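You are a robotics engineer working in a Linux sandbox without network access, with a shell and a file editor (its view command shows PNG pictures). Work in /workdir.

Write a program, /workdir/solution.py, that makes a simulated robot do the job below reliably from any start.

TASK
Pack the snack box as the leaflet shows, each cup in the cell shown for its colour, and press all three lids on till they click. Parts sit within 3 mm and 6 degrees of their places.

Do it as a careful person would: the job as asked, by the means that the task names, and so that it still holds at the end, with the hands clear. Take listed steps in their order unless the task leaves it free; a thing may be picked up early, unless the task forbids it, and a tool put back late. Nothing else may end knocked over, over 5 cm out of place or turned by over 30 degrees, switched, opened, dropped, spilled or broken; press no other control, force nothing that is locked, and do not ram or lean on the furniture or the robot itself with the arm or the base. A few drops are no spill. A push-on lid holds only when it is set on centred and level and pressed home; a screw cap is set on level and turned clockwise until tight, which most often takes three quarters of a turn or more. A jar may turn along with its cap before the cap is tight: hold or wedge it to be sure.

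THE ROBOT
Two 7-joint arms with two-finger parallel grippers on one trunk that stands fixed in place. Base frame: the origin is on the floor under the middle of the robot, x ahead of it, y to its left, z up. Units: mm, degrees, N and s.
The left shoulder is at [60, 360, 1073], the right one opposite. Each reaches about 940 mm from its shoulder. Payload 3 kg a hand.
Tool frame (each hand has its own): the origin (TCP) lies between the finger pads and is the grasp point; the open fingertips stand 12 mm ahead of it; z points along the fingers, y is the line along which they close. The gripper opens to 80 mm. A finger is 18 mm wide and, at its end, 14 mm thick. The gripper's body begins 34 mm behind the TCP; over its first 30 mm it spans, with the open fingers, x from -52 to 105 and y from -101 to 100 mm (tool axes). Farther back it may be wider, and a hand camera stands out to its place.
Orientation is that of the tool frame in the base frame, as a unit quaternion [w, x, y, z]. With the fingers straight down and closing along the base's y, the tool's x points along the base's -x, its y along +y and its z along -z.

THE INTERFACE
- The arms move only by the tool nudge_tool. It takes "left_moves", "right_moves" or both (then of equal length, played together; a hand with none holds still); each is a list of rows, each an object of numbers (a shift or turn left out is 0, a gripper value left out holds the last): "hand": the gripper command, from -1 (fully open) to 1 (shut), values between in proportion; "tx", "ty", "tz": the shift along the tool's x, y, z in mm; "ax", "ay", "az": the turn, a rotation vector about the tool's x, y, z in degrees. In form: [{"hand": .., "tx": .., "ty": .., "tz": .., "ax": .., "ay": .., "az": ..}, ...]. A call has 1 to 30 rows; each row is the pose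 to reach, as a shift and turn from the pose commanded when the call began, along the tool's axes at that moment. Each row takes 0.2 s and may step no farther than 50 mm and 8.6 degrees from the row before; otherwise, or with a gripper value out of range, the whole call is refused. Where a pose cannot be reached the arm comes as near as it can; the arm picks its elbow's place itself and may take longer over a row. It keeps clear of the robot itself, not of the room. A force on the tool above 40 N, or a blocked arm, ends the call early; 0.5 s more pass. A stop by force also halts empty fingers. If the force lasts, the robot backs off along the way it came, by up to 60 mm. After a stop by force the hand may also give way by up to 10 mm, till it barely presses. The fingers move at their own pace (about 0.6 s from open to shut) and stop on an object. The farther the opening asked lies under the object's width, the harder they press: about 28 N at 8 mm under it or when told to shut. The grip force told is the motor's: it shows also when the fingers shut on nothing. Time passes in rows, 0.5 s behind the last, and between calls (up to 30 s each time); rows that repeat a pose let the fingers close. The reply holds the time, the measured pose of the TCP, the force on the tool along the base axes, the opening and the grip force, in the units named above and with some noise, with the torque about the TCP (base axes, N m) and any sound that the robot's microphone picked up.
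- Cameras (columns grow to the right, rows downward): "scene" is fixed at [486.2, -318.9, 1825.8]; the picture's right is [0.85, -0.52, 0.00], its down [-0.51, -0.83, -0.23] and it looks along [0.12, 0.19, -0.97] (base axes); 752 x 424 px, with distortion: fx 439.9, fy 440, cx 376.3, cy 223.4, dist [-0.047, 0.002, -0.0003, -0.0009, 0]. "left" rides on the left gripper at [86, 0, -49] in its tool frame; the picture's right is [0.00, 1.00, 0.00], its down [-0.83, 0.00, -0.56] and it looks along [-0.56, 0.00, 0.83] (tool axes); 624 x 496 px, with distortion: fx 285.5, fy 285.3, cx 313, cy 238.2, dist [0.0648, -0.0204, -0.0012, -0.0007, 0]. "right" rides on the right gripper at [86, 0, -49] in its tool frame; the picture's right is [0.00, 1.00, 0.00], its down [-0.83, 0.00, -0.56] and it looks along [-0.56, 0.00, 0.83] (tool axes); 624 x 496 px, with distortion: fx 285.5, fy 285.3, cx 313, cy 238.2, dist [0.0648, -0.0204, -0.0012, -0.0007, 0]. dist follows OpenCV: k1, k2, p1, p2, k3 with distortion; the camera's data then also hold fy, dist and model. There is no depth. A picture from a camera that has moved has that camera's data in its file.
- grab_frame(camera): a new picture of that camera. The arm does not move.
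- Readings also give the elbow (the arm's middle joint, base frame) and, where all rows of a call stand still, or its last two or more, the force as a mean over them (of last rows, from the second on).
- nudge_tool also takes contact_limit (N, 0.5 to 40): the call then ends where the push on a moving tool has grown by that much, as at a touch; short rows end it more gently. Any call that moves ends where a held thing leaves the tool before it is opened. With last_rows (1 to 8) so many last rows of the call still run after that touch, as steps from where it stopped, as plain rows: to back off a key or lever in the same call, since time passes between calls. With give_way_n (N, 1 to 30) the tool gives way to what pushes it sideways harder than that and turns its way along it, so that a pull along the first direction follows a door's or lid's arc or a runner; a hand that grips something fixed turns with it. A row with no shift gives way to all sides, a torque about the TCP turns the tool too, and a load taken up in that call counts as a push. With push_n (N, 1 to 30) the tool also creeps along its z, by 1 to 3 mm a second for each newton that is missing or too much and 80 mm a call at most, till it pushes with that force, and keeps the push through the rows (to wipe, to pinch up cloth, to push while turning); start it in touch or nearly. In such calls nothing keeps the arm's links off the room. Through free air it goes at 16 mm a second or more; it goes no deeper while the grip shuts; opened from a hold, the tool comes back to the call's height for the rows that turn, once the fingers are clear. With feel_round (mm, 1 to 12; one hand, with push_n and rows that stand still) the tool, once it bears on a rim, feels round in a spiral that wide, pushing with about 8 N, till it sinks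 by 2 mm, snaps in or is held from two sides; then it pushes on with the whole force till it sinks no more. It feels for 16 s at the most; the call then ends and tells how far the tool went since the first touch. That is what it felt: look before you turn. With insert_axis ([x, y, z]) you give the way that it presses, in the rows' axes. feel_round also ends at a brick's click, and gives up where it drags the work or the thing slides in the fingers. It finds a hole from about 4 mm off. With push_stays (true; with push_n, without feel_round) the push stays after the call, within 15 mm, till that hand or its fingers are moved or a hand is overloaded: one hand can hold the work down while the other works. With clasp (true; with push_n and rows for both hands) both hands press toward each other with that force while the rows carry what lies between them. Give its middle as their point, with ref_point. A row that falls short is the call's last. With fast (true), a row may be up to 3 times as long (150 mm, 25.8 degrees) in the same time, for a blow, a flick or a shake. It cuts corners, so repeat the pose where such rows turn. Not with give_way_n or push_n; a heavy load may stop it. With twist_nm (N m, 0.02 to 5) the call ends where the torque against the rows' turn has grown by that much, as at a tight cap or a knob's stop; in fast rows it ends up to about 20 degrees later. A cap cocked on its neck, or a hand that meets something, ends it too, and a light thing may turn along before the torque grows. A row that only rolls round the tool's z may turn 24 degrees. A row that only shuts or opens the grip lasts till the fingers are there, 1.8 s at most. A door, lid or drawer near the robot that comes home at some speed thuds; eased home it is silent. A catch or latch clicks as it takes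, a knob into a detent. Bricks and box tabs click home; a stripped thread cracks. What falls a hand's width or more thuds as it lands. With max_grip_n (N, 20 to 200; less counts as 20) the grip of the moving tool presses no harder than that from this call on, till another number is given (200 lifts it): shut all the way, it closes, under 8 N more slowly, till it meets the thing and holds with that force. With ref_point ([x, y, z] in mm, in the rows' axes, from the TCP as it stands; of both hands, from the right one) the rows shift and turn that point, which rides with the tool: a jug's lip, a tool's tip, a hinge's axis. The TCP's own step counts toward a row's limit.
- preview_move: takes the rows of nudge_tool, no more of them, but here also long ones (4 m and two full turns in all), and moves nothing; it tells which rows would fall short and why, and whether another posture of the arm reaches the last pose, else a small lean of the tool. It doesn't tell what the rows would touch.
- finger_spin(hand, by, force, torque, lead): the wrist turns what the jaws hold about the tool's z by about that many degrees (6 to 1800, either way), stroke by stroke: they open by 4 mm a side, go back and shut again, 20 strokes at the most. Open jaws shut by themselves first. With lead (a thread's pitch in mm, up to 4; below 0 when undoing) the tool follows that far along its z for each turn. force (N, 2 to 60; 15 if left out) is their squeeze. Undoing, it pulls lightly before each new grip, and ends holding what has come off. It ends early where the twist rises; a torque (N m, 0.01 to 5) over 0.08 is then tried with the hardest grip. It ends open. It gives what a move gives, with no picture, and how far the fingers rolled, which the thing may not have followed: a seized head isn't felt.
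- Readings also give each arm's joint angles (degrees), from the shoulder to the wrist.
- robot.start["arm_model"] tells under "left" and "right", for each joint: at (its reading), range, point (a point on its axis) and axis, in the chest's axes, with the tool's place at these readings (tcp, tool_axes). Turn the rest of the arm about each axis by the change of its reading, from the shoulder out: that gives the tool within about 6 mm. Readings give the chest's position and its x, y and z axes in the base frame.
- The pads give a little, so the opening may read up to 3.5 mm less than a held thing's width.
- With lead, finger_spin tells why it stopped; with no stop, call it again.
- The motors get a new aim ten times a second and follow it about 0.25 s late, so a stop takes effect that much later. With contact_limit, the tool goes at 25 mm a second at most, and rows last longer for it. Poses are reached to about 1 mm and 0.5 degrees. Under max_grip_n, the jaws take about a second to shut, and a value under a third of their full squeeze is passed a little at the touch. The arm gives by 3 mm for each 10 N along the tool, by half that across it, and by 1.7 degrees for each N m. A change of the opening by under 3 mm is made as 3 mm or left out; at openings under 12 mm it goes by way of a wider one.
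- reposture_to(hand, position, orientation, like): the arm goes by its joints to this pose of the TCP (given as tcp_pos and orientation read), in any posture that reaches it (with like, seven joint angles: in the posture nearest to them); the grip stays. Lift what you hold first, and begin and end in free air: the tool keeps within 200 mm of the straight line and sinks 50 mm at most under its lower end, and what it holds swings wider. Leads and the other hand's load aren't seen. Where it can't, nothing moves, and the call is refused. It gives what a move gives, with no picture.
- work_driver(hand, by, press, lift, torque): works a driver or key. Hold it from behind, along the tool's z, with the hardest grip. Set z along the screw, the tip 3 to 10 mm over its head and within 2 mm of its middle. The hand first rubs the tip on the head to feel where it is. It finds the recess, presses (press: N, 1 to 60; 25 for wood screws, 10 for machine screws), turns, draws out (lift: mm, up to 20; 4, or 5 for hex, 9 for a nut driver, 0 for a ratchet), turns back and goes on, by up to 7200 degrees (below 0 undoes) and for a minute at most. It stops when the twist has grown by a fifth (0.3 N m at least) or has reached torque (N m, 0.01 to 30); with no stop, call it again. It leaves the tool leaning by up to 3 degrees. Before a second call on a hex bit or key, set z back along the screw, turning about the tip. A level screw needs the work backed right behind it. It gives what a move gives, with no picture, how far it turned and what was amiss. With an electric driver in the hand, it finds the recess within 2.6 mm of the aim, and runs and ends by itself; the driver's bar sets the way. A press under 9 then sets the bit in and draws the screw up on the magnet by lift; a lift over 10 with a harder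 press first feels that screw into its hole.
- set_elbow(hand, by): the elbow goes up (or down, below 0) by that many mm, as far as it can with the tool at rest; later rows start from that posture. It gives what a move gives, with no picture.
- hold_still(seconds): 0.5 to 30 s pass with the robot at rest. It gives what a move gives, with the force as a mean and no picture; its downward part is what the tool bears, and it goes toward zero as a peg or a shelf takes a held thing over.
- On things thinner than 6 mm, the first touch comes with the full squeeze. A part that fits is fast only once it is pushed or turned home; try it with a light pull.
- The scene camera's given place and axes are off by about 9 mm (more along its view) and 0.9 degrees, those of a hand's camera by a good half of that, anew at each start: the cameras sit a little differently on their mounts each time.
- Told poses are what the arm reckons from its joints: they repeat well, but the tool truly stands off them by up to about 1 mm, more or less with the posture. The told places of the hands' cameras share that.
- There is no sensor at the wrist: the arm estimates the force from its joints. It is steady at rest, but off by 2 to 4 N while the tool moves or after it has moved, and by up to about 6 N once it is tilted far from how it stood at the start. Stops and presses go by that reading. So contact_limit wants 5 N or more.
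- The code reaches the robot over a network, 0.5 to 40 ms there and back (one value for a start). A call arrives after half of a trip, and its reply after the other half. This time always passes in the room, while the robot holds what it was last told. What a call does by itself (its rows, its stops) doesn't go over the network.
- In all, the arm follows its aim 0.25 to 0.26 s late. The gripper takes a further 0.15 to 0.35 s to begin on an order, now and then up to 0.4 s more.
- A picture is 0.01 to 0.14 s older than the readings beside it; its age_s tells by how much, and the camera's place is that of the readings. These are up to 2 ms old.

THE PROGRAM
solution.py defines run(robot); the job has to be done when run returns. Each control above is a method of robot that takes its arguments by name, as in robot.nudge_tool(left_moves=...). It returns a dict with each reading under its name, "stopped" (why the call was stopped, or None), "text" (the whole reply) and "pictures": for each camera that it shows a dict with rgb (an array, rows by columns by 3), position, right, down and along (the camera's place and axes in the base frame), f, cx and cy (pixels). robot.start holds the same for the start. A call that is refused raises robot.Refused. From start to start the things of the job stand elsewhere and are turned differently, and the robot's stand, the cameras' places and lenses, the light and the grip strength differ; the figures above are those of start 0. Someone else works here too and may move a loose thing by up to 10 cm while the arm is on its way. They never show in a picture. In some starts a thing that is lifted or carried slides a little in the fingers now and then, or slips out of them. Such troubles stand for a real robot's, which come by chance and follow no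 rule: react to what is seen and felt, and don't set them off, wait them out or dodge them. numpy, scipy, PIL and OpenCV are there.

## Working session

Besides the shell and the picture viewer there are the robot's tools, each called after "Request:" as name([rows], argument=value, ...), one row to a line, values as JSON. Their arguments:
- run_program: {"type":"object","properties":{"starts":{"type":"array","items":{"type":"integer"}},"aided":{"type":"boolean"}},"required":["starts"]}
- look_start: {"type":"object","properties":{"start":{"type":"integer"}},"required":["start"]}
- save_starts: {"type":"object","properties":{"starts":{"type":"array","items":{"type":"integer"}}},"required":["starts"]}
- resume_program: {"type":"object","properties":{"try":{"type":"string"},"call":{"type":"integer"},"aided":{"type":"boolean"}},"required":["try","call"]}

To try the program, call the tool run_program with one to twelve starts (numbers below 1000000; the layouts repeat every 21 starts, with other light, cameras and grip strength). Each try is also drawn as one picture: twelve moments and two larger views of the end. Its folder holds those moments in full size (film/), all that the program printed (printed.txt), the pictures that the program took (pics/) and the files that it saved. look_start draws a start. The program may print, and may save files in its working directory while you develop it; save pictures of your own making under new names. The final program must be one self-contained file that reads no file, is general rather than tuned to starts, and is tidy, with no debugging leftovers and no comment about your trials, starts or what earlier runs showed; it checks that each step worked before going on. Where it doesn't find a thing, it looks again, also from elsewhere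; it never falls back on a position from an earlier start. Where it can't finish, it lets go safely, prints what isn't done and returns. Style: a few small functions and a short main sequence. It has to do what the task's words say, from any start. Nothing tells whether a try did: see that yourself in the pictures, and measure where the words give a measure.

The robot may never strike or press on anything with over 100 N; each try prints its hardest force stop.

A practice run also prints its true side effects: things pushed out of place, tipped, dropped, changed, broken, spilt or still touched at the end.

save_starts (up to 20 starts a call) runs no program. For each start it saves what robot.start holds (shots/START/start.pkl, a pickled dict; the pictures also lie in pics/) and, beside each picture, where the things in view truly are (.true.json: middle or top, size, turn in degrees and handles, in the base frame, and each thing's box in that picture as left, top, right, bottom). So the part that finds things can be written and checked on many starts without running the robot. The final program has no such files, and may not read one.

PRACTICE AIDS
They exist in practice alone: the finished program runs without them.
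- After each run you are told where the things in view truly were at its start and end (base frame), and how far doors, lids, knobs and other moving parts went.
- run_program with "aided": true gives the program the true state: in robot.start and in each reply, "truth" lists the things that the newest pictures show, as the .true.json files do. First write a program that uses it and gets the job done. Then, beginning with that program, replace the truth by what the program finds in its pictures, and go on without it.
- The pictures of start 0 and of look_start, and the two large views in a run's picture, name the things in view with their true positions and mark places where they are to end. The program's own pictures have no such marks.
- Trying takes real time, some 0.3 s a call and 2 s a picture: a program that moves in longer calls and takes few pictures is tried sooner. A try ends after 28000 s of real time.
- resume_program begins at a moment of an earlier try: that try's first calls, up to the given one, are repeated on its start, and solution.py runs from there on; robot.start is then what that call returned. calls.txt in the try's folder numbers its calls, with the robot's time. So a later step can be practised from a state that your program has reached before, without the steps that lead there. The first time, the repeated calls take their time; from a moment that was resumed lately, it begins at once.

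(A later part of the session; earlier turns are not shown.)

```bash
cd /workdir && ls && wc -l src/*.py && cat src/1_parts.py src/2_vision.py
```

```text
ba.py
base.py
boxdim.py
colstat.py
dev.py
dims.py
el.py
ev.py
ex1.py
ex2.py
fk.py
hov.py
hov2.py
inh.py
lg.py
meas.py
mk.sh
mont.py
mv.py
offl.py
pics
pr.sh
rel.py
runs
shots
solution.py
src
start0
t1.py
t2.py
t3.py
t4.py
t5.py
t6.py
tmp
vis0.py
  137 src/1_parts.py
  238 src/2_vision.py
  144 src/3_arm.py
  179 src/4_table.py
  237 src/5_job.py
   50 src/9_dev.py
  985 total
"""Pack the snack box in the leaflet's order, guided by the two hand cameras.

Poses are 4x4 matrices in mm. A part's origin is the middle of its foot, x its long side.
"""
from dataclasses import dataclass
from itertools import product

import cv2
import numpy as np
from numpy.linalg import inv, norm
from scipy.spatial.transform import Rotation


class Trouble(Exception):
    """A step did not work out."""


class Slip(Trouble):
    """A part left the fingers."""


class Lost(Exception):
    """The job cannot go on."""


# ---------------------------------------------------------------- geometry

def pose(shift=(0, 0, 0), turn=(0, 0, 0)):
    T = np.eye(4)
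    T[:3, :3], T[:3, 3] = Rotation.from_rotvec(turn, degrees=True).as_matrix(), shift
    return T


def flat(x, y, z, yaw=0):
    return pose((x, y, z), (0, 0, yaw))


def down(point, yaw, pitch=0):
    """Fingers down with the camera looking toward yaw; pitch raises the camera's side."""
    return flat(*point, yaw) @ pose(turn=(0, 180 + pitch, 0))


def raised(T, by):
    return pose((0, 0, by)) @ T


def apply(T, points):
    return np.asarray(points, float) @ T[:3, :3].T + T[:3, 3]


def screw(T):
    """Shift and rotation vector of a pose."""
    return np.r_[T[:3, 3], Rotation.from_matrix(T[:3, :3]).as_rotvec(degrees=True)]


def gap(A, B):
    """How far two poses lie apart, a degree counting as a millimetre."""
    return norm(screw(inv(A) @ B))


def heading(T):
    return np.degrees(np.arctan2(-T[0, 1], T[1, 1]))


def tilt(T):
    return np.degrees(np.arccos(min(1, abs(T[2, 2]))))


def wrap(angle, middle=0):
    return (angle - middle + 180) % 360 - 180 + middle


def unit(vector):
    return vector / norm(vector)


def slab(length, width, z0, z1, radius=0.0, x=0.0, y=0.0, taper=0.0):
    """Corners of a prism with rounded upright edges, its foot narrower by taper."""
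    a = np.radians(np.add.outer([0, 90, 180, 270], np.linspace(0, 90, 2 + int(radius / 2.5))))
    hubs = np.array([[1, 1], [-1, 1], [-1, -1], [1, -1]]) * [length / 2 - radius, width / 2 - radius]
    rings = [(hubs[:, None] + [x, y] + r * np.dstack([np.cos(a), np.sin(a)])).reshape(-1, 2)
             for r in (radius - taper, radius)]
    return np.vstack([np.c_[ring, np.full(len(ring), z)] for ring, z in zip(rings, (z0, z1))])


# ---------------------------------------------------------------- the parts

TABLE, TRAY = 740.0, 8.0
RIM, FLOOR, DECK = 54.0, 4.0, 24.0  # above the box's foot: its rim, its floor, the blocks' top

# hue, half the hue range, least saturation
COLOURS = {"teal": (174, 22, .3), "blue": (204, 20, .15), "red": (2, 13, .55),
           "orange": (23, 10, .6), "yellow": (45, 13, .58), "green": (98, 32, .28),
           "purple": (276, 40, .22), "wood": (31, 14, .24)}

# pieces: convex outlines; width and tips: what the jaws close on, and how high they end
@dataclass(frozen=True, eq=False)
class Kind:
    name: str
    colour: str
    pieces: list
    height: float
    width: float
    tips: float
    round: bool = False

    @property
    def body(self):
        return self.pieces + [LID_DOME] * (self is LID)


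def cup(name, colour):
    return Kind(name, colour, [slab(52, 52, 0, 43.6, 26, taper=3)], 44, 51, 33, True)


BOX = Kind("box", "teal", [slab(204, 138, 0, 53.2, 5), slab(213.8, 147.8, 40.2, 43.4)], 50, 3, 45.5)
SHORT = Kind("short divider", "white", [slab(130, 3, 0, 48)], 48, 3, 30)
LONG = Kind("long divider", "white", [slab(196, 3, 0, 27.5)], 27.5, 3, 11)
BLOCK = Kind("cooling block", "blue", [slab(50, 58, 0, 18.3, 9, x) for x in (38, -38)]
             + [slab(60, 29.7, 0, 18.3)], 20, 30, 10)
OLIVE, CHEESE = cup("olive cup", "purple"), cup("cheese cup", "yellow")
CUCUMBER, PEPPER = cup("cucumber cup", "green"), cup("pepper cup", "red")
POT = cup("hummus pot", "orange")
DIP_LID = Kind("dip lid", "white", [slab(57.6, 57.6, 0, 11.5, 28.8)], 12, 58, 2, True)
LID = Kind("box lid", "teal", [slab(70.5, 15.7, 39, 58.3, 2.5)], 60, 15.7, 43)
LID_DOME = slab(213, 147, 0, 40, 5)


def hand_pieces(opening):
    """The fingers, the gripper's body and its camera as blocks in the tool frame."""
    fingers = [slab(wide, thick, z0, z1, y=side * (opening / 2 + out))
               for side in (1, -1)
               for wide, thick, z0, z1, out in ((18, 14, -7, 12, 7), (20, 14, -16, -7, 13),
                                                (21, 18, -36, -16, 17.5))]
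    return fingers + [slab(64, 202, -90, -35), slab(104, 50, -90, -48),
                      slab(45, 50, -80, -34, x=83)]


# ---------------------------------------------------------------- seeing

class View:
    """An undistorted hand camera picture, with the hand's pose when it was taken."""

    def __init__(self, picture, arm):
        self.arm, self.hand = arm, arm.pose
        self.K = np.array([[picture["f"], 0, picture["cx"]],
                           [0, picture.get("fy", picture["f"]), picture["cy"]], [0, 0, 1]])
        size = picture["rgb"].shape[1::-1]
        u, v = cv2.initUndistortRectifyMap(self.K, np.array(picture.get("dist", [0] * 5), float),
                                           None, self.K, size, cv2.CV_32FC1)
        rgb = cv2.remap(picture["rgb"].astype(np.float32) / 255, u, v, cv2.INTER_LINEAR)
        self.rgb = cv2.GaussianBlur(rgb, (0, 0), .7)
        self.open = ((u > 4) & (v > 4) & (u < size[0] - 5) & (v < size[1] - 5)).astype(np.float32)
        self.masks = {}
        self.hide(hand_pieces(arm.opening)[:-2], self.hand, 8 if arm.calibrated else 40)

    def project(self, points, mount=None):
        camera = self.hand @ (self.arm.mount if mount is None else mount)
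        rays = (points - camera[:3, 3]) @ camera[:3, :3] @ self.K.T
        return rays[..., :2] / np.maximum(rays[..., 2:], 1)

    def hide(self, pieces, T, margin=8):
        """Leave out what these pieces cover."""
        for piece in pieces:
            hull = cv2.convexHull(np.clip(self.project(apply(T, piece)), -9e3, 9e3).astype(np.int32))
            cv2.fillConvexPoly(self.open, hull, 0)
            cv2.polylines(self.open, [hull], True, 0, margin)

    def mask(self, colour):
        """How well each pixel matches a colour, from 0 to 1."""
        if colour not in self.masks:
            hue, sat, value = cv2.split(cv2.cvtColor(self.rgb, cv2.COLOR_RGB2HSV))
            if colour == "white":
                fits = np.clip((self.paleness(value) - .5) / .4, 0, 1) * np.clip(3.5 - 10 * sat, 0, 1)
            else:
                middle, span, least = COLOURS[colour]
                fits = (np.clip(3 - 3 * abs(wrap(hue - middle)) / span, 0, 1)
                        * np.clip((sat - least) / .12 + .5, 0, 1))
            if colour == "blue":
                fits *= np.clip((self.paleness(value) - .2) / .25, 0, 1)
            self.masks[colour] = fits.astype(np.float32)
        return self.masks[colour]

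    def paleness(self, value):
        """Each pixel's weakest channel against the brightness of the table."""
        wood = value[self.mask("wood") > .9]
        return self.rgb.min(2) / np.median(wood if wood.size > 2000 else value)

    def overhead(self, colour, grid):
        """The colour's mask at these points of the room, NaN where they are not in sight."""
        pixels = self.project(grid)
        return np.where(sample(self.open, pixels) > .99, sample(self.mask(colour), pixels), np.nan)


def sample(image, pixels):
    return cv2.remap(image, np.clip(pixels, -9, 9e3).astype(np.float32), None, cv2.INTER_LINEAR)


def border(view, pieces, T, mount):
    """Points round the pieces' picture, their normals, and a pixel's distance outside it."""
    points, normals, lines = [], [], []
    for piece in pieces:
        pixels = np.clip(view.project(apply(T, piece), mount), -900, 1500)
        a = cv2.convexHull(pixels.astype(np.float32), returnPoints=False)[:, 0]
        b = np.roll(a, -1)
        length = norm(pixels[b] - pixels[a], axis=1) + 1e-9
        out = (pixels[b] - pixels[a])[:, ::-1] * [1, -1] / length[:, None]
        count = (length / 2.5 + .8).astype(int)
        side = np.repeat(range(len(a)), count)
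        part = ((np.arange(len(side)) - (count.cumsum() - count)[side] + .5) / count[side])[:, None]
        points.append(piece[a[side]] * (1 - part) + piece[b[side]] * part)
        normals.append(out[side])
        lines.append((out, (out * pixels[a]).sum(1)))

    def beyond(pixels):
        return np.min([(pixels @ out.T - offset).max(1) for out, offset in lines], axis=0)

    points, normals = np.vstack(points), np.vstack(normals)
    outer = beyond(view.project(apply(T, points), mount)) > -.1
    return points[outer], normals[outer], beyond


def outline(view, kind, T, reach=0, mount=None):
    """Points where the part's colour may end: its silhouette and, as shaded sides lose their
    colour, the edge of its top. Sides too narrow to tell the two apart are left out."""
    points, normals, beyond = border(view, kind.pieces, T, mount)
    outer = np.ones(len(points), bool)
    pixels = view.project(apply(T, points), mount)
    keep = points[:, 2] > 20  # the box's foot is lost in its shadow
    if kind is not BOX:
        top, top_normals, beyond_top = border(view, [p[len(p) // 2:] for p in kind.pieces], T, mount)
        top_pixels = view.project(apply(T, top), mount)
        side = np.r_[beyond_top(pixels), -beyond(top_pixels)]
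        points, normals = np.vstack([points, top]), np.vstack([normals, top_normals])
        pixels, outer = np.vstack([pixels, top_pixels]), np.r_[outer, np.zeros(len(top), bool)]
        keep = (side > reach + 2) | outer & ((side < .7) | (reach == 0))
    if len(pixels):
        keep = keep & (sample(view.open, pixels[None])[0] > .99)
    return points[keep], pixels[keep], normals[keep], outer[keep]


def edge_offsets(view, colour, pixels, normals, reach):
    """How far out along each normal the colour ends; NaN where no such edge is near."""
    steps = np.arange(-reach - 3, reach + 3.1, .5)
    line = pixels[:, None] + steps[:, None] * normals[:, None]
    rgb, inside = sample(view.rgb, line), sample(view.mask(colour), line)
    own = (rgb * inside[..., None] ** 2).sum((0, 1)) + 1e-6
    own, ground = own / norm(own), rgb[:, 12:] / (norm(rgb[:, 12:], axis=2, keepdims=True) + 1e-6)
    apart = own - (.6 if colour == "white" else .97) * (ground @ own)[..., None] * ground
    change = ((rgb[:, 4:-8] - rgb[:, 8:-4]) * apart).sum(2).clip(0)
    ends = np.maximum(inside[:, :-12], inside[:, 3:-9]) - np.minimum(inside[:, 12:], inside[:, 9:-3])
    ends *= sample(view.open, line)[:, 6:-6]
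    steps, rows = steps[6:-6], np.arange(len(pixels))
    best = np.argmax(change * ends * np.exp(-.5 * (steps / reach) ** 2), axis=1).clip(1, len(steps) - 2)
    before, peak, after = (change[rows, best + k] for k in (-1, 0, 1))
    finer = np.clip((before - after) / np.minimum(2 * (before - 2 * peak + after), -1e-6), -1, 1)
    return np.where((ends[rows, best] > .25) & (peak > .004), steps[best] + finer / 2, np.nan)


def match(view, kind, T, reach, mount=None):
    """Outline points, their normals and the edge pixels found for them."""
    points, pixels, normals, _ = outline(view, kind, T, reach, mount)
    if not len(points):
        return points, normals, pixels
    offsets = edge_offsets(view, kind.colour, pixels, normals, reach)
    found = np.isfinite(offsets)
    return points[found], normals[found], (pixels + offsets[:, None] * normals)[found]


def support(view, kind, T):
    """The share of a part's outline that the picture bears out."""
    _, pixels, normals, outer = outline(view, kind, T)
    if outer.sum() < 20:
        return 0.0
    return min(1, np.sum(abs(edge_offsets(view, kind.colour, pixels, normals, 3)) < 2) / outer.sum())


def align(kind, views, model, spread, reaches):
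    """Parameters that put the outline on the edges; model maps them to (pose, camera mount)."""
    x, spread = np.zeros(len(spread)), np.array(spread, float) + 1e-4
    for reach in reaches:
        T, mount = model(x)
        matches = [match(view, kind, T, reach, mount) for view in views]

        def misfit(x):
            T, mount = model(x)
            return np.concatenate([((view.project(apply(T, points), mount) - edges) * normals).sum(1)
                                   for view, (points, normals, edges) in zip(views, matches)])

        r = misfit(x)
        J = np.array([(misfit(x + step) - r) * 100 for step in np.eye(len(x)) / 100]).T
        move = np.zeros(len(x))
        for scale in (reach, reach / 2, reach / 3, reach / 3):
            weighted = J.T * .4 / (1 + ((r + J @ move) / scale) ** 2)
            move = -np.linalg.solve(weighted @ J + np.diag(spread ** -2), weighted @ r + x / spread ** 2)
        x = x + move
    return model(x)


def fit(kind, T, views, spread, reaches=(8, 5, 3, 2), about=None):
    """Refine a part's pose; spread is its freedom in shift and turn, in the frame about."""
    about = T if about is None else about
    rest = inv(about) @ T
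    return align(kind, views, lambda x: (about @ pose(x[:3], x[3:]) @ rest, None), spread, reaches)[0]


def settle(kind, T, views):
    """Refine the pose of a loose part, which may lean on a tray's edge."""
    if kind is BOX:
        return fit(kind, T, views, (20, 20, .3 if views[0].arm.calibrated else 15, 0, 0, 10), (16, 16, 8, 5, 3, 2))
    lean = 1 if kind in (SHORT, LONG, LID) else 10
    return fit(kind, T, views, (10, 10, lean / 2, lean, lean, 0 if kind.round else 8), (10, 8, 5, 3, 2, 2))


def stencil(kind, yaw, cell):
    """Weights that respond to the border of a part's top seen from above."""
    half = int((max(norm(piece[:, :2], axis=1).max() for piece in kind.pieces) + 7) / cell)
    top = np.zeros((2 * half + 1,) * 2, np.uint8)
    for piece in kind.pieces:
        corners = (apply(flat(0, 0, 0, yaw), piece)[:, :2] / cell + half) * 16
        cv2.fillConvexPoly(top, cv2.convexHull(corners.astype(np.int32)), 1, shift=4)
    band = cv2.getStructuringElement(cv2.MORPH_ELLIPSE, (7, 7))
    inner, outer = top - cv2.erode(top, band), cv2.dilate(top, band) - top
    return (inner / inner.sum() - outer / outer.sum()).astype(np.float32)


def table_grid(middle, radius, cell, z):
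    x, y = np.meshgrid(*(np.arange(m - radius, m + radius, cell) for m in middle[:2]))
    return np.dstack([x, y, np.full(x.shape, z)])


def candidates(kind, views, middle, radius, foot):
    """Rough poses at which the pictures suggest a part of this kind."""
    cell = 3 if kind is BOX else 1.5
    grid = table_grid(middle, radius, cell, foot + kind.height)
    seen = np.array([view.overhead(kind.colour, grid) for view in views])
    top = (np.nansum(seen, 0) / np.isfinite(seen).sum(0).clip(1)).astype(np.float32)
    yaws = [0] if kind.round else np.arange(-90, 90, 2 if kind.width < 5 else 6)
    scores = np.array([cv2.filter2D(top, -1, stencil(kind, yaw, cell)) for yaw in yaws])
    score = scores.max(0)
    for _ in range(8):
        at = np.unravel_index(score.argmax(), score.shape)
        if score[at] < .15:
            break
        yield flat(*grid[at][:2], foot, yaws[scores[:, at[0], at[1]].argmax()])
        score[norm(grid - grid[at], axis=2) < 25] = 0


def belief(kind, T, views):
    shares = [support(view, kind, T) for view in views if in_sight(view, kind, T)] or [0]
    return np.mean(shares) / 2 + max(shares) / 2


def detect(kinds, views, middle, radius, foot=TABLE + TRAY):
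    """The parts of these kinds that the pictures show, as (kind, pose), the surest first."""
    found = [(kind, settle(kind, T, views))
             for kind in kinds for T in candidates(kind, views, middle, radius, foot)]
    found = [(belief(kind, T, views), kind, T) for kind, T in found
             if kind is BOX or abs(T[2, 3] - foot) < 14]
    parts = []
    for share, kind, T in sorted(found, key=lambda item: -item[0]):
        if share > .62 and not any(covers(*part, T[:3, 3]) for part in parts):
            parts.append((kind, T))
    return parts


def in_sight(view, kind, T):
    corners = view.project(apply(T, np.vstack(kind.pieces)))
    return sample(view.open, corners[None]).mean() > .7


def covers(kind, T, point):
    """Whether a point lies over the part or just beside it."""
    return np.all(abs(apply(inv(T), point)[:2]) < np.vstack(kind.pieces).max(0)[:2] + 15)
```

```bash
cd /workdir && cat src/3_arm.py src/4_table.py
```

```text
# ---------------------------------------------------------------- moving

ROW = ("tx", "ty", "tz", "ax", "ay", "az")
CLEAR = TABLE + 82  # all that stands on the table ends below this height
AIM = 34  # the camera looks across the fingers at this angle
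SPAN = 712  # the wrist gets this far from the shoulder
HAND = np.vstack(hand_pieces(80))


class Arm:
    """One arm with its gripper and camera."""

    def __init__(self, robot, side):
        self.robot, self.side, self.sign = robot, side, 1 if side == "left" else -1
        self.read(robot.start)
        picture, camera = robot.start["pictures"][side], np.eye(4)
        camera[:3] = np.transpose([picture[key] for key in ("right", "down", "along", "position")])
        self.mount = pose(*screw(inv(self.pose) @ camera).reshape(2, 3))
        self.shoulder = np.add(robot.start["chest position"], robot.start["arm_model"][side]["point"][1])
        self.aim, self.load, self.calibrated, self.clicked = self.pose, None, False, False
        self.far, self.wall = np.inf, -np.inf

    def read(self, reply):
        w, x, y, z = reply[f"{self.side}_orientation"]
        turn = Rotation.from_quat([x, y, z, w]).as_rotvec(degrees=True)
        self.pose = pose(reply[f"{self.side}_tcp_pos"], turn)
        self.opening, self.elbow = reply[f"{self.side}_opening"], np.array(reply[f"{self.side}_elbow"])

    def send(self, rows, **options):
        """Play rows; True where they ended at a touch that was asked for."""
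        reply = self.robot.nudge_tool(**{f"{self.side}_moves": rows}, **options)
        self.read(reply)
        stop = reply["stopped"] or ""
        aim = self.aim @ pose(*np.reshape([rows[-1].get(key, 0) for key in ROW], (2, 3)))
        trust = 1 if stop or gap(aim, self.pose) > 3 or "push_n" in options else .2
        self.aim = aim @ pose(*screw(inv(aim) @ self.pose).reshape(2, 3) * trust)
        self.clicked |= "snap" in str(reply.get("heard"))
        if self.load and ("left the tool" in stop or self.opening < max(self.load.width - 5, 1.2)):
            raise Slip(f"the {self.load.kind.name} slipped out of the {self.side} hand")
        if stop and "as was asked" not in stop:
            raise Trouble(stop)
        return bool(stop)

    def wrist(self, T):
        """The wrist's middle, from the shoulder, and its axis at this pose of the hand."""
        hub = flange = T[:3, 3] - 207 * T[:3, 2] - self.shoulder
        for _ in range(3):
            span, level = norm(hub), norm(hub[:2])
            bend = .21 + np.arccos(min(1, (span ** 2 + 393 ** 2 - 327 ** 2) / (2 * 393 * span)))
            slope = np.arctan2(hub[2], level) - bend
            axis = unit(np.cross([*hub[:2] / level, np.tan(slope)], T[:3, 2]))
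            hub = flange - 88 * np.cross(T[:3, 2], axis)
        return hub, axis

    def twist(self, T):
        """The last joint's angle from the middle of its range."""
        across = self.wrist(T)[1] @ T[:3, :3]
        return wrap(np.degrees(np.arctan2(-across[0], across[1])) + 45 * self.sign)

    def bearing(self, point):
        return np.degrees(np.arctan2(point[1] - self.shoulder[1], point[0] - self.shoulder[0]))

    def strain(self, T):
        """How far a pose lies beyond easy reach or past the parts, toward the leaflet or the wall."""
        x, y, z = apply(T, HAND).T
        return np.clip([norm(self.wrist(T)[0]) - SPAN, abs(self.twist(T)) - 150,
                        max(x - .8 * (z - TABLE)) - self.far, self.wall - min(y)], 0, None).sum()

    def drawn_in(self, T, span):
        """The nearest pose at which the wrist is no farther out than that."""
        hub = self.wrist(T)[0]
        return pose(-unit(hub) * (1, 1, 0) * 1.1 * max(0, norm(hub) - span)) @ T

    def path(self, goal, pace):
        """Poses on the straight way to a goal, turning about the vertical the way the wrist can."""
        start, way = self.aim, goal[:3, 3] - self.aim[:3, 3]
        _, _, z, w = Rotation.from_matrix((goal @ inv(start))[:3, :3]).as_quat()
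        swing = wrap(2 * np.degrees(np.arctan2(z, w)), self.twist(goal) - self.twist(start))
        lean = screw(inv(flat(0, 0, 0, swing) @ start) @ goal)[3:]
        angle = abs(swing) + norm(lean)
        count = 1 + int(max(norm(way) / pace + angle / 16, angle / 8))
        for part in np.arange(1, count) / count:
            T = flat(0, 0, 0, swing * part) @ start @ pose(turn=lean * part)
            T[:3, 3] = start[:3, 3] + way * part
            yield self.drawn_in(T, SPAN + 4)
        yield from (goal, goal)

    def move(self, goal, pace=40, **options):
        """Go straight to a pose, pace mm to a row; True where a touch ended the move."""
        for _ in range(5):
            rows = [dict(zip(ROW, screw(inv(self.aim) @ T).tolist())) for T in self.path(goal, pace)]
            if self.send(rows[:21], **options):
                return True
            if len(rows) <= 21:
                break
        return False

    def reach(self, goal, pace=15):
        self.move(goal, pace)
        if gap(self.pose, goal) > 3.5:
            raise Trouble(f"the {self.side} arm falls short of a pose")

    def lifted(self, T):
        """That pose, high enough for the hand and its load to pass over the table's things."""
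        points = np.vstack([HAND, apply(self.load.held, np.vstack(self.load.kind.body))]) if self.load else HAND
        return raised(T, max(0, CLEAR - apply(T, points)[:, 2].min()))

    def travel(self, goal):
        near = gap(self.aim, pose((*goal[:2, 3], self.aim[2, 3])) @ pose(turn=screw(goal)[3:])) < 20
        for T in [] if near else [self.lifted(self.aim), self.lifted(goal)]:
            if min(gap(T, self.aim), gap(T, goal)) > 2:
                self.move(T, 25 if self.load else 40)
        self.move(goal, 25 if self.load else 40)
        if abs(np.cross(unit(self.wrist(goal)[0] * (1, 1, 0)), self.elbow - self.shoulder)[2]) > 45:
            self.read(self.robot.set_elbow(hand=self.side, by=100))
            self.aim = self.pose

    def grip(self, opening):
        self.load = None
        self.send([{"hand": float(np.clip(1 - opening / 40, -1, 1))}] * 3)

    def look(self):
        return View(self.robot.grab_frame(camera=self.side)["pictures"][self.side], self)

    def vantage(self, point, distance, turns=(0, -60, -120, -170, 60), steepest=10):
        """A steep view of a point that is in easy reach."""
        def view(turn, slant):
            T = down(point, self.bearing(point) + turn * self.sign, AIM - slant)
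            return pose(point - apply(T @ self.mount, (0, 0, distance + max(0, slant - AIM) * 5))) @ T

        def cost(choice):
            T = view(*choice)
            return (self.strain(T) + choice[1] + abs(self.twist(T) - self.twist(self.aim)) / 30
                    + max(0, 360 - norm(self.wrist(T)[0])) / 4)

        return self.drawn_in(view(*min(product(turns, range(steepest, 65, 5)), key=cost)), SPAN)

    def look_from(self, T):
        if self.opening < 75:
            self.move(self.lifted(self.aim))
            self.grip(80)
        self.travel(T)
        return self.look()

# ---------------------------------------------------------------- the table

LOOSE = (SHORT, LONG, BLOCK, OLIVE, CHEESE, CUCUMBER, PEPPER, POT, DIP_LID, LID)


class Bench:
    """Both arms and what they have found out about the table."""

    def __init__(self, robot):
        self.left, self.right = self.arms = Arm(robot, "left"), Arm(robot, "right")
        self.box, self.looker, self.loose, self.packed = None, None, [], []

    def home(self, arm):
        """A pose out of the other arm's way, with the box in view."""
        x, y = (620, 0) if self.box is None else self.box[:2, 3]
        return down((max(540, x - 60), y + 330 * arm.sign, TABLE + 230), -90 * arm.sign, -12)

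    def other(self, arm):
        return self.left if arm is self.right else self.right

    def use(self, arm):
        """Take the other arm out of this one's way."""
        other = self.other(arm)
        if gap(self.home(other), other.pose) > 30:
            other.travel(self.home(other))
        return arm

    def arm_for(self, point):
        return self.use(self.left if point[1] > self.box[1, 3] else self.right)

    def things(self):
        return [(BOX, self.box)] + self.loose + [(step.kind, self.box @ step.slot) for step in self.packed]

    def in_box(self, T):
        return np.all(abs(apply(inv(self.box), T[:3, 3])[:2]) < (112, 79))

    def forget(self, kind, T):
        self.loose = [(k, other) for k, other in self.loose
                      if k.colour != kind.colour or not covers(kind, T, other[:3, 3])]


def box_shift(bench, view):
    """Where the picture shows the box, if that is close to where it stood."""
    T = fit(BOX, bench.box, [view], (3, 3, 0, 0, 0, 2))
    note("box", BOX, T, [view], bench.box)
    return T if view.arm.calibrated and support(view, BOX, T) > .5 else None


def find_box(bench, arm):
    """Look for the box where it was last seen, then from farther away."""
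    spots = [(650, 0, 380), (520, 0, 380), (780, 0, 380), (650, 150 * arm.sign, 380)]
    if bench.box is not None:
        spots.insert(0, (*bench.box[:2, 3], 230))
    for x, y, distance in spots:
        view = arm.look_from(arm.vantage(np.array([x, y, TABLE + 40]), distance))
        T = None if bench.box is None else box_shift(bench, view)
        for T in [T] if T is not None else [T for _, T in detect([BOX], [view], (x, y), 350, TABLE)]:
            ahead = -90 if bench.box is None else heading(bench.box)
            bench.box = flat(*T[:2, 3], TABLE, heading(T) + 180 * (abs(wrap(heading(T) - ahead)) > 90))
            bench.looker = arm
            note("found", BOX, bench.box, [view])
            return view
    raise Lost("the box is not to be seen")


def calibrate(bench, arm):
    """Find how the camera sits on the hand from several views of the box."""
    told = arm.mount
    for _ in range(3):
        find_box(bench, bench.use(arm))
        middle = apply(bench.box, (0, 0, 40))
        aside = apply(flat(0, 0, 0, arm.bearing(middle)), (0, 100, 0))
        views = [arm.look_from(arm.vantage(middle + side * aside, distance, [turn], slant))
                 for turn, slant, distance, side in (
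                     (60, 20, 210, 0), (0, 34, 300, 0), (0, 20, 250, 1), (0, 20, 250, -1),
                     (0, 4, 190, 0), (-60, 20, 210, 0), (-120, 14, 230, 0), (-170, 20, 210, 0))]
        box, arm.mount = align(
            BOX, views, lambda x: (bench.box @ flat(*x[:2], 0, x[2]), told @ pose(x[3:6], x[6:])),
            (15, 15, 3, 6, 6, 12, 1, 1, 1), (30, 20, 12, 8, 5, 3, 2, 2))
        note("calib", BOX, box, views)
        if min(support(view, BOX, box) for view in views) > .6:
            bench.box, arm.calibrated = box, True
            return
        arm.mount = told
    raise Lost(f"the {arm.side} camera's pictures of the box do not agree")


def survey(bench, arm, middle):
    """Pictures of this arm's side of the table."""
    bench.use(arm)
    return [arm.look_from(arm.vantage(np.array([middle[0] + x, middle[1] + y * arm.sign, TABLE]), 330, [0]))
            for x, y in ((-80, 220), (-60, 340), (120, 340), (100, 220))]


def take_stock(bench, arm, views, middle):
    """Note the loose parts that the pictures of this arm's side show."""
    bench.loose = [(kind, T) for kind, T in bench.loose if (T[1, 3] - middle[1]) * arm.sign < 0]
    for kind, T in detect(LOOSE, views, middle + (30, 290 * arm.sign), 380):
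        if not bench.in_box(T) and on_table(views, T):
            bench.forget(kind, T)
            bench.loose.append((kind, T))
    note("loose", [(k.name, desc(T)) for k, T in bench.loose])


def on_table(views, T):
    """Whether the table's top shows on most sides of a pose."""
    grid = table_grid(T[:2, 3], 300, 10, TABLE)
    wood = np.nan_to_num([view.overhead("wood", grid) for view in views]).mean(0) > .3
    hull = cv2.convexHull(grid[wood][:, :2].astype(np.float32)) if wood.sum() > 2 else None
    return hull is not None and cv2.pointPolygonTest(hull, tuple(T[:2, 3]), True) > -20


# ---------------------------------------------------------------- making the box reachable

def overreach(bench, box):
    """How far the box's cells lie beyond the reach of upright hands."""
    cells = apply(box, list(product((-67, 67), (-34, 34), [0])))
    return max(0, max(norm((cells - arm.shoulder)[:, :2], axis=1).max() for arm in bench.arms) - 775)


def free_place(bench, views):
    """The nearest pose of the box, on bare table, at which both arms reach all its cells."""
    grid = table_grid(bench.box[:2, 3], 450, 5, TABLE)
    seen = np.nan_to_num([view.overhead("wood", grid) for view in views]).max(0)
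    under_box = np.all(abs(apply(inv(bench.box), grid)[..., :2]) < (122, 89), axis=2)
    taken = cv2.medianBlur(((seen < .5) & ~under_box).astype(np.float32), 3)
    foot = np.array(list(product(np.linspace(-116, 116, 30), np.linspace(-83, 83, 22), [0])))

    def cost(step):
        stages = [pose((step[0] * part, step[1] * part, 0)) @ bench.box @ flat(0, 0, 0, step[2] * part)
                  for part in (.5, 1)]
        blocked = sum(sample(taken, (apply(T, foot) - grid[0, 0])[None, :, :2] / 5).sum() for T in stages)
        return overreach(bench, stages[1]) + 1.5 * blocked + .15 * norm(step[:2]) + .4 * abs(step[2])

    x, y, turn = min(product(range(-250, 30, 10), range(-120, 121, 10), (-24, -12, 0, 12, 24)), key=cost)
    return pose((x, y, 0)) @ bench.box @ flat(0, 0, 0, turn)


def bring_box(bench, goal):
    """Slide the box to a pose, holding it by its wall."""
    holds = [down((x, y, BOX.tips + 12), yaw + flip) for flip in (0, 180)
             for x, y, yaw in ((0, 67.5, 0), (0, -67.5, 0), (100.5, 30, 90), (-100.5, -30, 90),
                               (100.5, -30, 90), (-100.5, 30, 90))]

    def cost(choice):
        arm, grasp = choice
        return sum(10 * arm.strain(raised(T @ grasp, 30)) + abs(arm.twist(T @ grasp)) / 30
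                   + (T @ grasp)[0, 3] / 30 + abs(grasp[0, 3]) / 30 for T in (bench.box, goal))

    arm, grasp = min(product(bench.arms, holds), key=cost)
    find_box(bench, bench.use(arm))
    arm.travel(raised(bench.box @ grasp, 30))
    arm.grip(34)
    if not arm.move(bench.box @ grasp, 6, contact_limit=7):
        arm.grip(0)
        arm.move(raised(goal @ grasp, .5), 10, contact_limit=12)
        bench.box = flat(*(arm.pose @ inv(grasp))[:2, 3], TABLE, heading(arm.pose @ inv(grasp)))
        arm.grip(24)
    arm.move(raised(arm.aim, 40))
    find_box(bench, arm)


def prepare(bench):
    """Find the box and the parts, bring the box within reach and calibrate the cameras on it."""
    first = find_box(bench, bench.use(bench.left))
    middle = bench.box[:2, 3]
    views = {arm: survey(bench, arm, middle) for arm in bench.arms}
    goal = free_place(bench, [first] + views[bench.left] + views[bench.right])
    note("bring", desc(bench.box), overreach(bench, bench.box), desc(goal), overreach(bench, goal))
    for _ in range(3):
        if overreach(bench, bench.box) - overreach(bench, goal) > 12:
            bring_box(bench, goal)
    for arm in bench.arms:
        calibrate(bench, arm)
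        take_stock(bench, arm, views[arm], middle)
    x, y, _ = np.transpose([T[:3, 3] for _, T in bench.things()])
    for arm in bench.arms:
        arm.far, arm.wall = max(x) + 60, min(y) - 110
```

```bash
cd /workdir && cat src/5_job.py src/9_dev.py mk.sh
```

```text
# ---------------------------------------------------------------- picking and placing

@dataclass
class Load:
    """A part in the fingers: its pose in the tool frame, as gripped and as the camera saw it."""
    kind: Kind
    width: float
    held: np.ndarray
    seen: np.ndarray


@dataclass(eq=False)
class Step:
    """A part, its place in the box's frame, and from how far above that it is let go."""
    kind: Kind
    slot: np.ndarray
    drop: float = 1


def top_edges(kind):
    rings = [piece[len(piece) // 2:] for piece in kind.body]
    return np.vstack([np.linspace(a, b, 1 + int(norm(a - b) / 4), endpoint=False)
                      for ring in rings for a, b in zip(ring, np.roll(ring, 1, axis=0))])


def room(arm, hand, opening, obstacles):
    """The least distance of the hand and the wrist from the obstacles, negative where they hit one."""
    hub, axis = arm.wrist(hand)
    offsets = obstacles - arm.shoulder - hub
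    along = offsets @ axis
    wrist = np.maximum(norm(offsets - np.outer(along, axis), axis=1) - 60, abs(along - 37) - 100).min()
    points = apply(inv(hand), obstacles[norm(obstacles - hand[:3, 3], axis=1) < 160])
    return min(np.maximum(piece.min(0) - points, points - piece.max(0)).max(1).min(initial=wrist)
               for piece in hand_pieces(opening))


def upright(T):
    return T if tilt(T) > 4 else flat(*T[:3, 3], heading(T))


def hold(kind, pitch=0):
    """The hand's pose on a part that it holds."""
    a = np.radians(pitch)
    return down((-16 * (kind is LONG), 0, kind.tips + 12 * np.cos(a) + 9 * abs(np.sin(a))), 0, pitch)


def plan_drop(arm, kind, held, place):
    """What the best turn of the part in its place costs, and that turn."""
    def cost(turn):
        hand = place @ turn @ inv(held)
        return 3 * arm.strain(hand) + abs(wrap(heading(hand) - arm.bearing(hand[:3, 3]))) / 30

    best = min((flat(0, 0, 0, turn) for turn in ((45, 135, 225, 315) if kind.round else (0, 180))), key=cost)
    return cost(best), best


def plan_grasp(bench, arm, step, T):
    """The turn of the part's frame and the hold that leave the hand most room."""
    kind = step.kind
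    obstacles = np.vstack([apply(at, top_edges(other)) for other, at in bench.things() if at is not T])
    holds = {pitch: hold(kind, pitch) for pitch in (range(0, 45, 5) if kind.round else range(0, 25, 5))}
    drops = {pitch: plan_drop(arm, kind, inv(grasp), bench.box @ step.slot)[0] for pitch, grasp in holds.items()}

    def cost(choice):
        turn, pitch = choice
        hand = upright(T) @ flat(0, 0, 0, turn) @ holds[pitch]
        return (4 * arm.strain(hand) + .3 * abs(pitch) + drops[pitch]
                + 3 * max(0, 6 - room(arm, hand, kind.width + 16, obstacles))
                + 15 * abs(hand[2, 1]) + 15 * max(0, -hand[2, 0]) + abs(arm.twist(hand)) / 90)

    turn, pitch = min(product(range(0, 360, 10 if kind.round else 180), holds), key=cost)
    note("grasp", turn, pitch, round(cost((turn, pitch))))
    return flat(0, 0, 0, turn), holds[pitch]


def search(bench, kind, point):
    """Look for a part from three sides of the point where it was lost."""
    arm = bench.arm_for(point)
    views = [arm.look_from(arm.vantage(np.array([*point[:2], TABLE + 20]), 280, [turn], 15))
             for turn in (50, 0, -60)]
    note("search", kind, flat(*point[:2], TABLE), views)
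    for k, T in detect([k for k in LOOSE if k.colour == kind.colour], views, point[:2], 250):
        if not bench.in_box(T):
            bench.forget(k, T)
            bench.loose.append((k, T))


def locate(bench, kind):
    """The arm that is to fetch a part of this kind, its view of it and the part's pose."""
    guesses = [T for k, T in bench.loose if k is kind]
    if not guesses:
        raise Lost(f"no {kind.name} is to be seen")
    guess = min(guesses, key=lambda T: norm(T[:2, 3] - bench.box[:2, 3]))
    arm = bench.arm_for(guess[:3, 3])
    if bench.looker is not arm:
        find_box(bench, arm)
    view = arm.look_from(arm.vantage(apply(guess, (0, 0, kind.height)), 200))
    bench.forget(kind, guess)
    T = settle(kind, guess, [view])
    note("locate", kind, T, [view], guess)
    if support(view, kind, T) < .62:
        search(bench, kind, guess[:3, 3])
        raise Trouble(f"the {kind.name} is no longer where it was")
    bench.loose.append((kind, T))
    return arm, view, T


def in_hand(arm, view, kind, held):
    """The part's pose in the tool frame as the camera shows it."""
    spread = (4, .7, 4, 2, 8, 0) if kind.round else (3, .4, 3, .4, 3, .4)
    T = fit(kind, arm.pose @ held, [view], spread, (20, 12, 8, 5, 3, 2, 2), about=arm.pose)
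    note("held", kind, T, [view], arm.pose @ held)
    return inv(arm.pose) @ T


def pick(bench, step):
    """Take the step's part; gives the arm that holds it."""
    kind = step.kind
    arm, first, T = locate(bench, kind)
    turn, grasp = plan_grasp(bench, arm, step, T)
    arm.travel(raised(upright(T) @ turn @ grasp, 55))
    views = [first, arm.look()]
    T = settle(kind, T, views)
    note("pick", kind, T, views)
    if min(support(view, kind, T) for view in views) < .55:
        raise Trouble(f"the {kind.name} is no longer where it was")
    goal = upright(T) @ turn @ grasp
    arm.grip(kind.width + 16)
    arm.reach(raised(goal, 24))
    if arm.move(goal, 6, contact_limit=7):
        raise Trouble(f"the fingers met something at the {kind.name}")
    arm.grip(kind.width - 9)
    if abs(arm.opening - kind.width) > 4 or arm.opening < 1.2:
        raise Trouble(f"the fingers missed the {kind.name}")
    bench.forget(kind, T)
    arm.load = Load(kind, arm.opening, inv(grasp), in_hand(arm, arm.look(), kind, inv(grasp)))
    return arm


def place(bench, arm, step):
    kind, load = step.kind, arm.load
    slot = step.slot @ plan_drop(arm, kind, load.held, bench.box @ step.slot)[1]
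    hover = (RIM + 22 if kind.round or kind is LID else RIM + 10) - slot[2, 3]
    arm.travel(raised(bench.box @ slot @ inv(load.held), hover))
    view = arm.look()
    slide = in_hand(arm, view, kind, load.seen) @ inv(load.seen)
    note("slide", screw(slide))
    held, watcher = load.held, bench.other(arm)
    view = watcher.look()
    note("watch", kind, fit(kind, arm.pose @ held, [view], (3, 3, 3, 3, 3, 3)), [view], arm.pose @ held)
    view.hide(hand_pieces(arm.opening), arm.pose, 12)
    view.hide(kind.body, arm.pose @ held, 12)
    T = box_shift(bench, view)
    if T is None or gap(T, bench.box) > 6:
        find_box(bench, bench.use(watcher))
        bench.use(arm).travel(raised(bench.box @ slot @ inv(held), hover))
    arm.clicked = False
    for x, y in ((0, 0), (2, 0), (-2, 0), (0, 2), (0, -2), (4, 0), (-4, 0)):
        goal = bench.box @ slot @ pose((x, y, step.drop)) @ inv(held)
        arm.reach(raised(goal, hover - step.drop - 5))
        arm.move(goal, 5, contact_limit=7)
        note("short by", screw(inv(goal) @ arm.pose))
        if arm.pose[2, 3] - goal[2, 3] < 7:
            break
    arm.look()
    arm.grip(kind.width + (6 if kind is BLOCK else 9))
    arm.move(raised(arm.aim, 45), 15)


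def press(bench, arm, step):
    T = down(apply(bench.box @ step.slot, (0, 0, step.kind.height + 12)), heading(arm.pose))
    arm.grip(0)
    arm.reach(raised(T, 14))
    arm.move(raised(T, -4), 1, contact_limit=5)
    for force in (10, 14, 18, 23, 30):
        note("press", force, arm.clicked, arm.pose[2, 3] - T[2, 3])
        if not arm.clicked:
            arm.send([{}] * 6, push_n=force)
    arm.move(raised(T, 30), 15)


def check(bench, arm, step):
    kind, slot = step.kind, step.slot
    view = arm.look_from(arm.vantage(apply(bench.box @ slot, (0, 0, kind.height)), 200, steepest=0))
    T = box_shift(bench, view)
    if T is not None:
        bench.box, bench.looker = T, arm
    elif kind is not LID:
        view = find_box(bench, arm)
    T = fit(kind, bench.box @ slot, [view], (3, 3, .5, .5, .5, 3), (8, 5, 3, 2))
    note("after", kind, T, [view], bench.box @ slot)
    if kind is POT:
        next(later for later in STEPS if later.kind is DIP_LID and later.slot[1, 3] * slot[1, 3] > 0
             ).slot[:2, 3] = (inv(bench.box) @ T)[:2, 3]


def pack(bench, step):
    for _ in range(5):
        try:
            arm = pick(bench, step)
            place(bench, arm, step)
            if step.kind in (DIP_LID, LID):
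                press(bench, arm, step)
            bench.packed.append(step)
            return check(bench, arm, step)
        except Lost as trouble:
            print("LOST", trouble)
            return
        except Trouble as trouble:
            print("TROUBLE", step.kind.name, trouble)
            for arm in bench.arms:
                if isinstance(trouble, Slip) and arm.load:
                    arm.load = None
                    arm.look()
                    search(bench, step.kind, arm.pose[:3, 3])
                elif arm.opening < 75:
                    arm.grip(min(80, arm.opening + 9))


STEPS = ([Step(SHORT, flat(x, 0, FLOOR, 90)) for x in (33, -33)]
         + [Step(BLOCK, flat(x, 0, FLOOR, 90), drop) for x, drop in ((-66.3, 42), (0, 24), (66.3, 42))]
         + [Step(LONG, flat(0, 0, DECK))]
         + [Step(kind, flat(x, y, DECK)) for kind, x, y in (
             (OLIVE, -66.3, 33.3), (CHEESE, 66.3, -33.3), (CUCUMBER, 66.3, 33.3), (PEPPER, -66.3, -33.3),
             (POT, 0, 33.3), (POT, 0, -33.3))]
         + [Step(DIP_LID, flat(0, y, DECK + 36), 2) for y in (33.3, -33.3)]
         + [Step(LID, flat(0, 0, 45), 2)])


def run(robot):
    bench = Bench(robot)
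    prepare(bench)
    for step in STEPS:
        pack(bench, step)
    for arm in bench.arms:
        arm.travel(bench.home(arm))

# ---------------------------------------------------------------- practice-only logging
import pickle, sys, traceback, time
np.set_printoptions(linewidth=250, suppress=True, precision=1)
LOG, NOTES = [], []
def desc(T):
    return f"({T[0,3]:.1f},{T[1,3]:.1f},{T[2,3]:.1f}) y{heading(T):.1f} t{tilt(T):.1f}"
def note(what, *a):
    if a and isinstance(a[0], Kind):
        kind, T, views = a[:3]
        s = f"{what} {kind.name} {desc(T)} sup {[round(float(support(v, kind, T)), 2) for v in views]}"
        if len(a) > 3: s += f" off {screw(inv(a[3]) @ T)}"
        truth = next((r['truth'] for n, k, r in LOG[::-1] if isinstance(r, dict) and 'truth' in r), None)
        if truth:
            truth = truth['things'] if isinstance(truth, dict) else truth
            mid = apply(T, (0, 0, 27 if kind is BOX else kind.height / 2))
            c = [t for t in truth if t['name'].endswith(kind.name)]
            if c:
                t = min(c, key=lambda t: norm(t['centre'] - mid))
                s += f" | true-est {t['centre'] - mid} y{t['yaw']} t{t['tilt']}"
        NOTES.append((what, kind.name, T, [(v.index, v.hand, v.arm.mount, v.gap) for v in views]))
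        print(f"[{len(LOG)}] n{len(NOTES) - 1}", s)
    else:
        print(f"[{len(LOG)}]", what, *a)
_init = View.__init__
def _vinit(self, picture, arm):
    _init(self, picture, arm); self.index, self.gap = len(LOG) - 1, arm.opening
View.__init__ = _vinit
class Tap:
    def __init__(s, robot):
        s.robot, s.start, s.Refused = robot, robot.start, robot.Refused
    def __getattr__(s, name):
        def call(**kw):
            r = getattr(s.robot, name)(**kw)
            LOG.append((name, kw, r))
            odd = [l for l in r['text'].split('\n') if not l.startswith(('t:', 'left_', 'right_', 'chest', 'taken', 'left joints', 'right joints'))]
            side = 'left' if 'left_moves' in kw else 'right'
            if name != 'set_elbow' and odd or VERBOSE and name == 'nudge_tool' and (len(kw) > 1 or 'hand' in kw[side + '_moves'][0]):
                print(f"   [{len(LOG) - 1}] {side} t{r.get('t')}", {k: v for k, v in kw.items() if 'moves' not in k}, r.get(side + '_tcp_pos'), 'F', r.get(side + '_contact_force'), 'open', r.get(side + '_opening'), r.get(side + '_gripper_force'), ' / '.join(odd).replace(': the force on the tool changed by as much as was asked', ' TOUCH').split('; the commanded')[0][:230])
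            return r
        return call
VERBOSE = False
_run = run
def run(robot):
    try:
        _run(Tap(robot))
    except Exception:
        traceback.print_exc(file=sys.stdout)
    pickle.dump((robot.start, LOG, NOTES), open('log.pkl', 'wb'))
    print('cpu', time.process_time(), '\n' + ' ' * 3000)
cd /workdir; cat src/[1-9]*.py > solution.py; python3 -c "import runpy; runpy.run_path('solution.py')"
```

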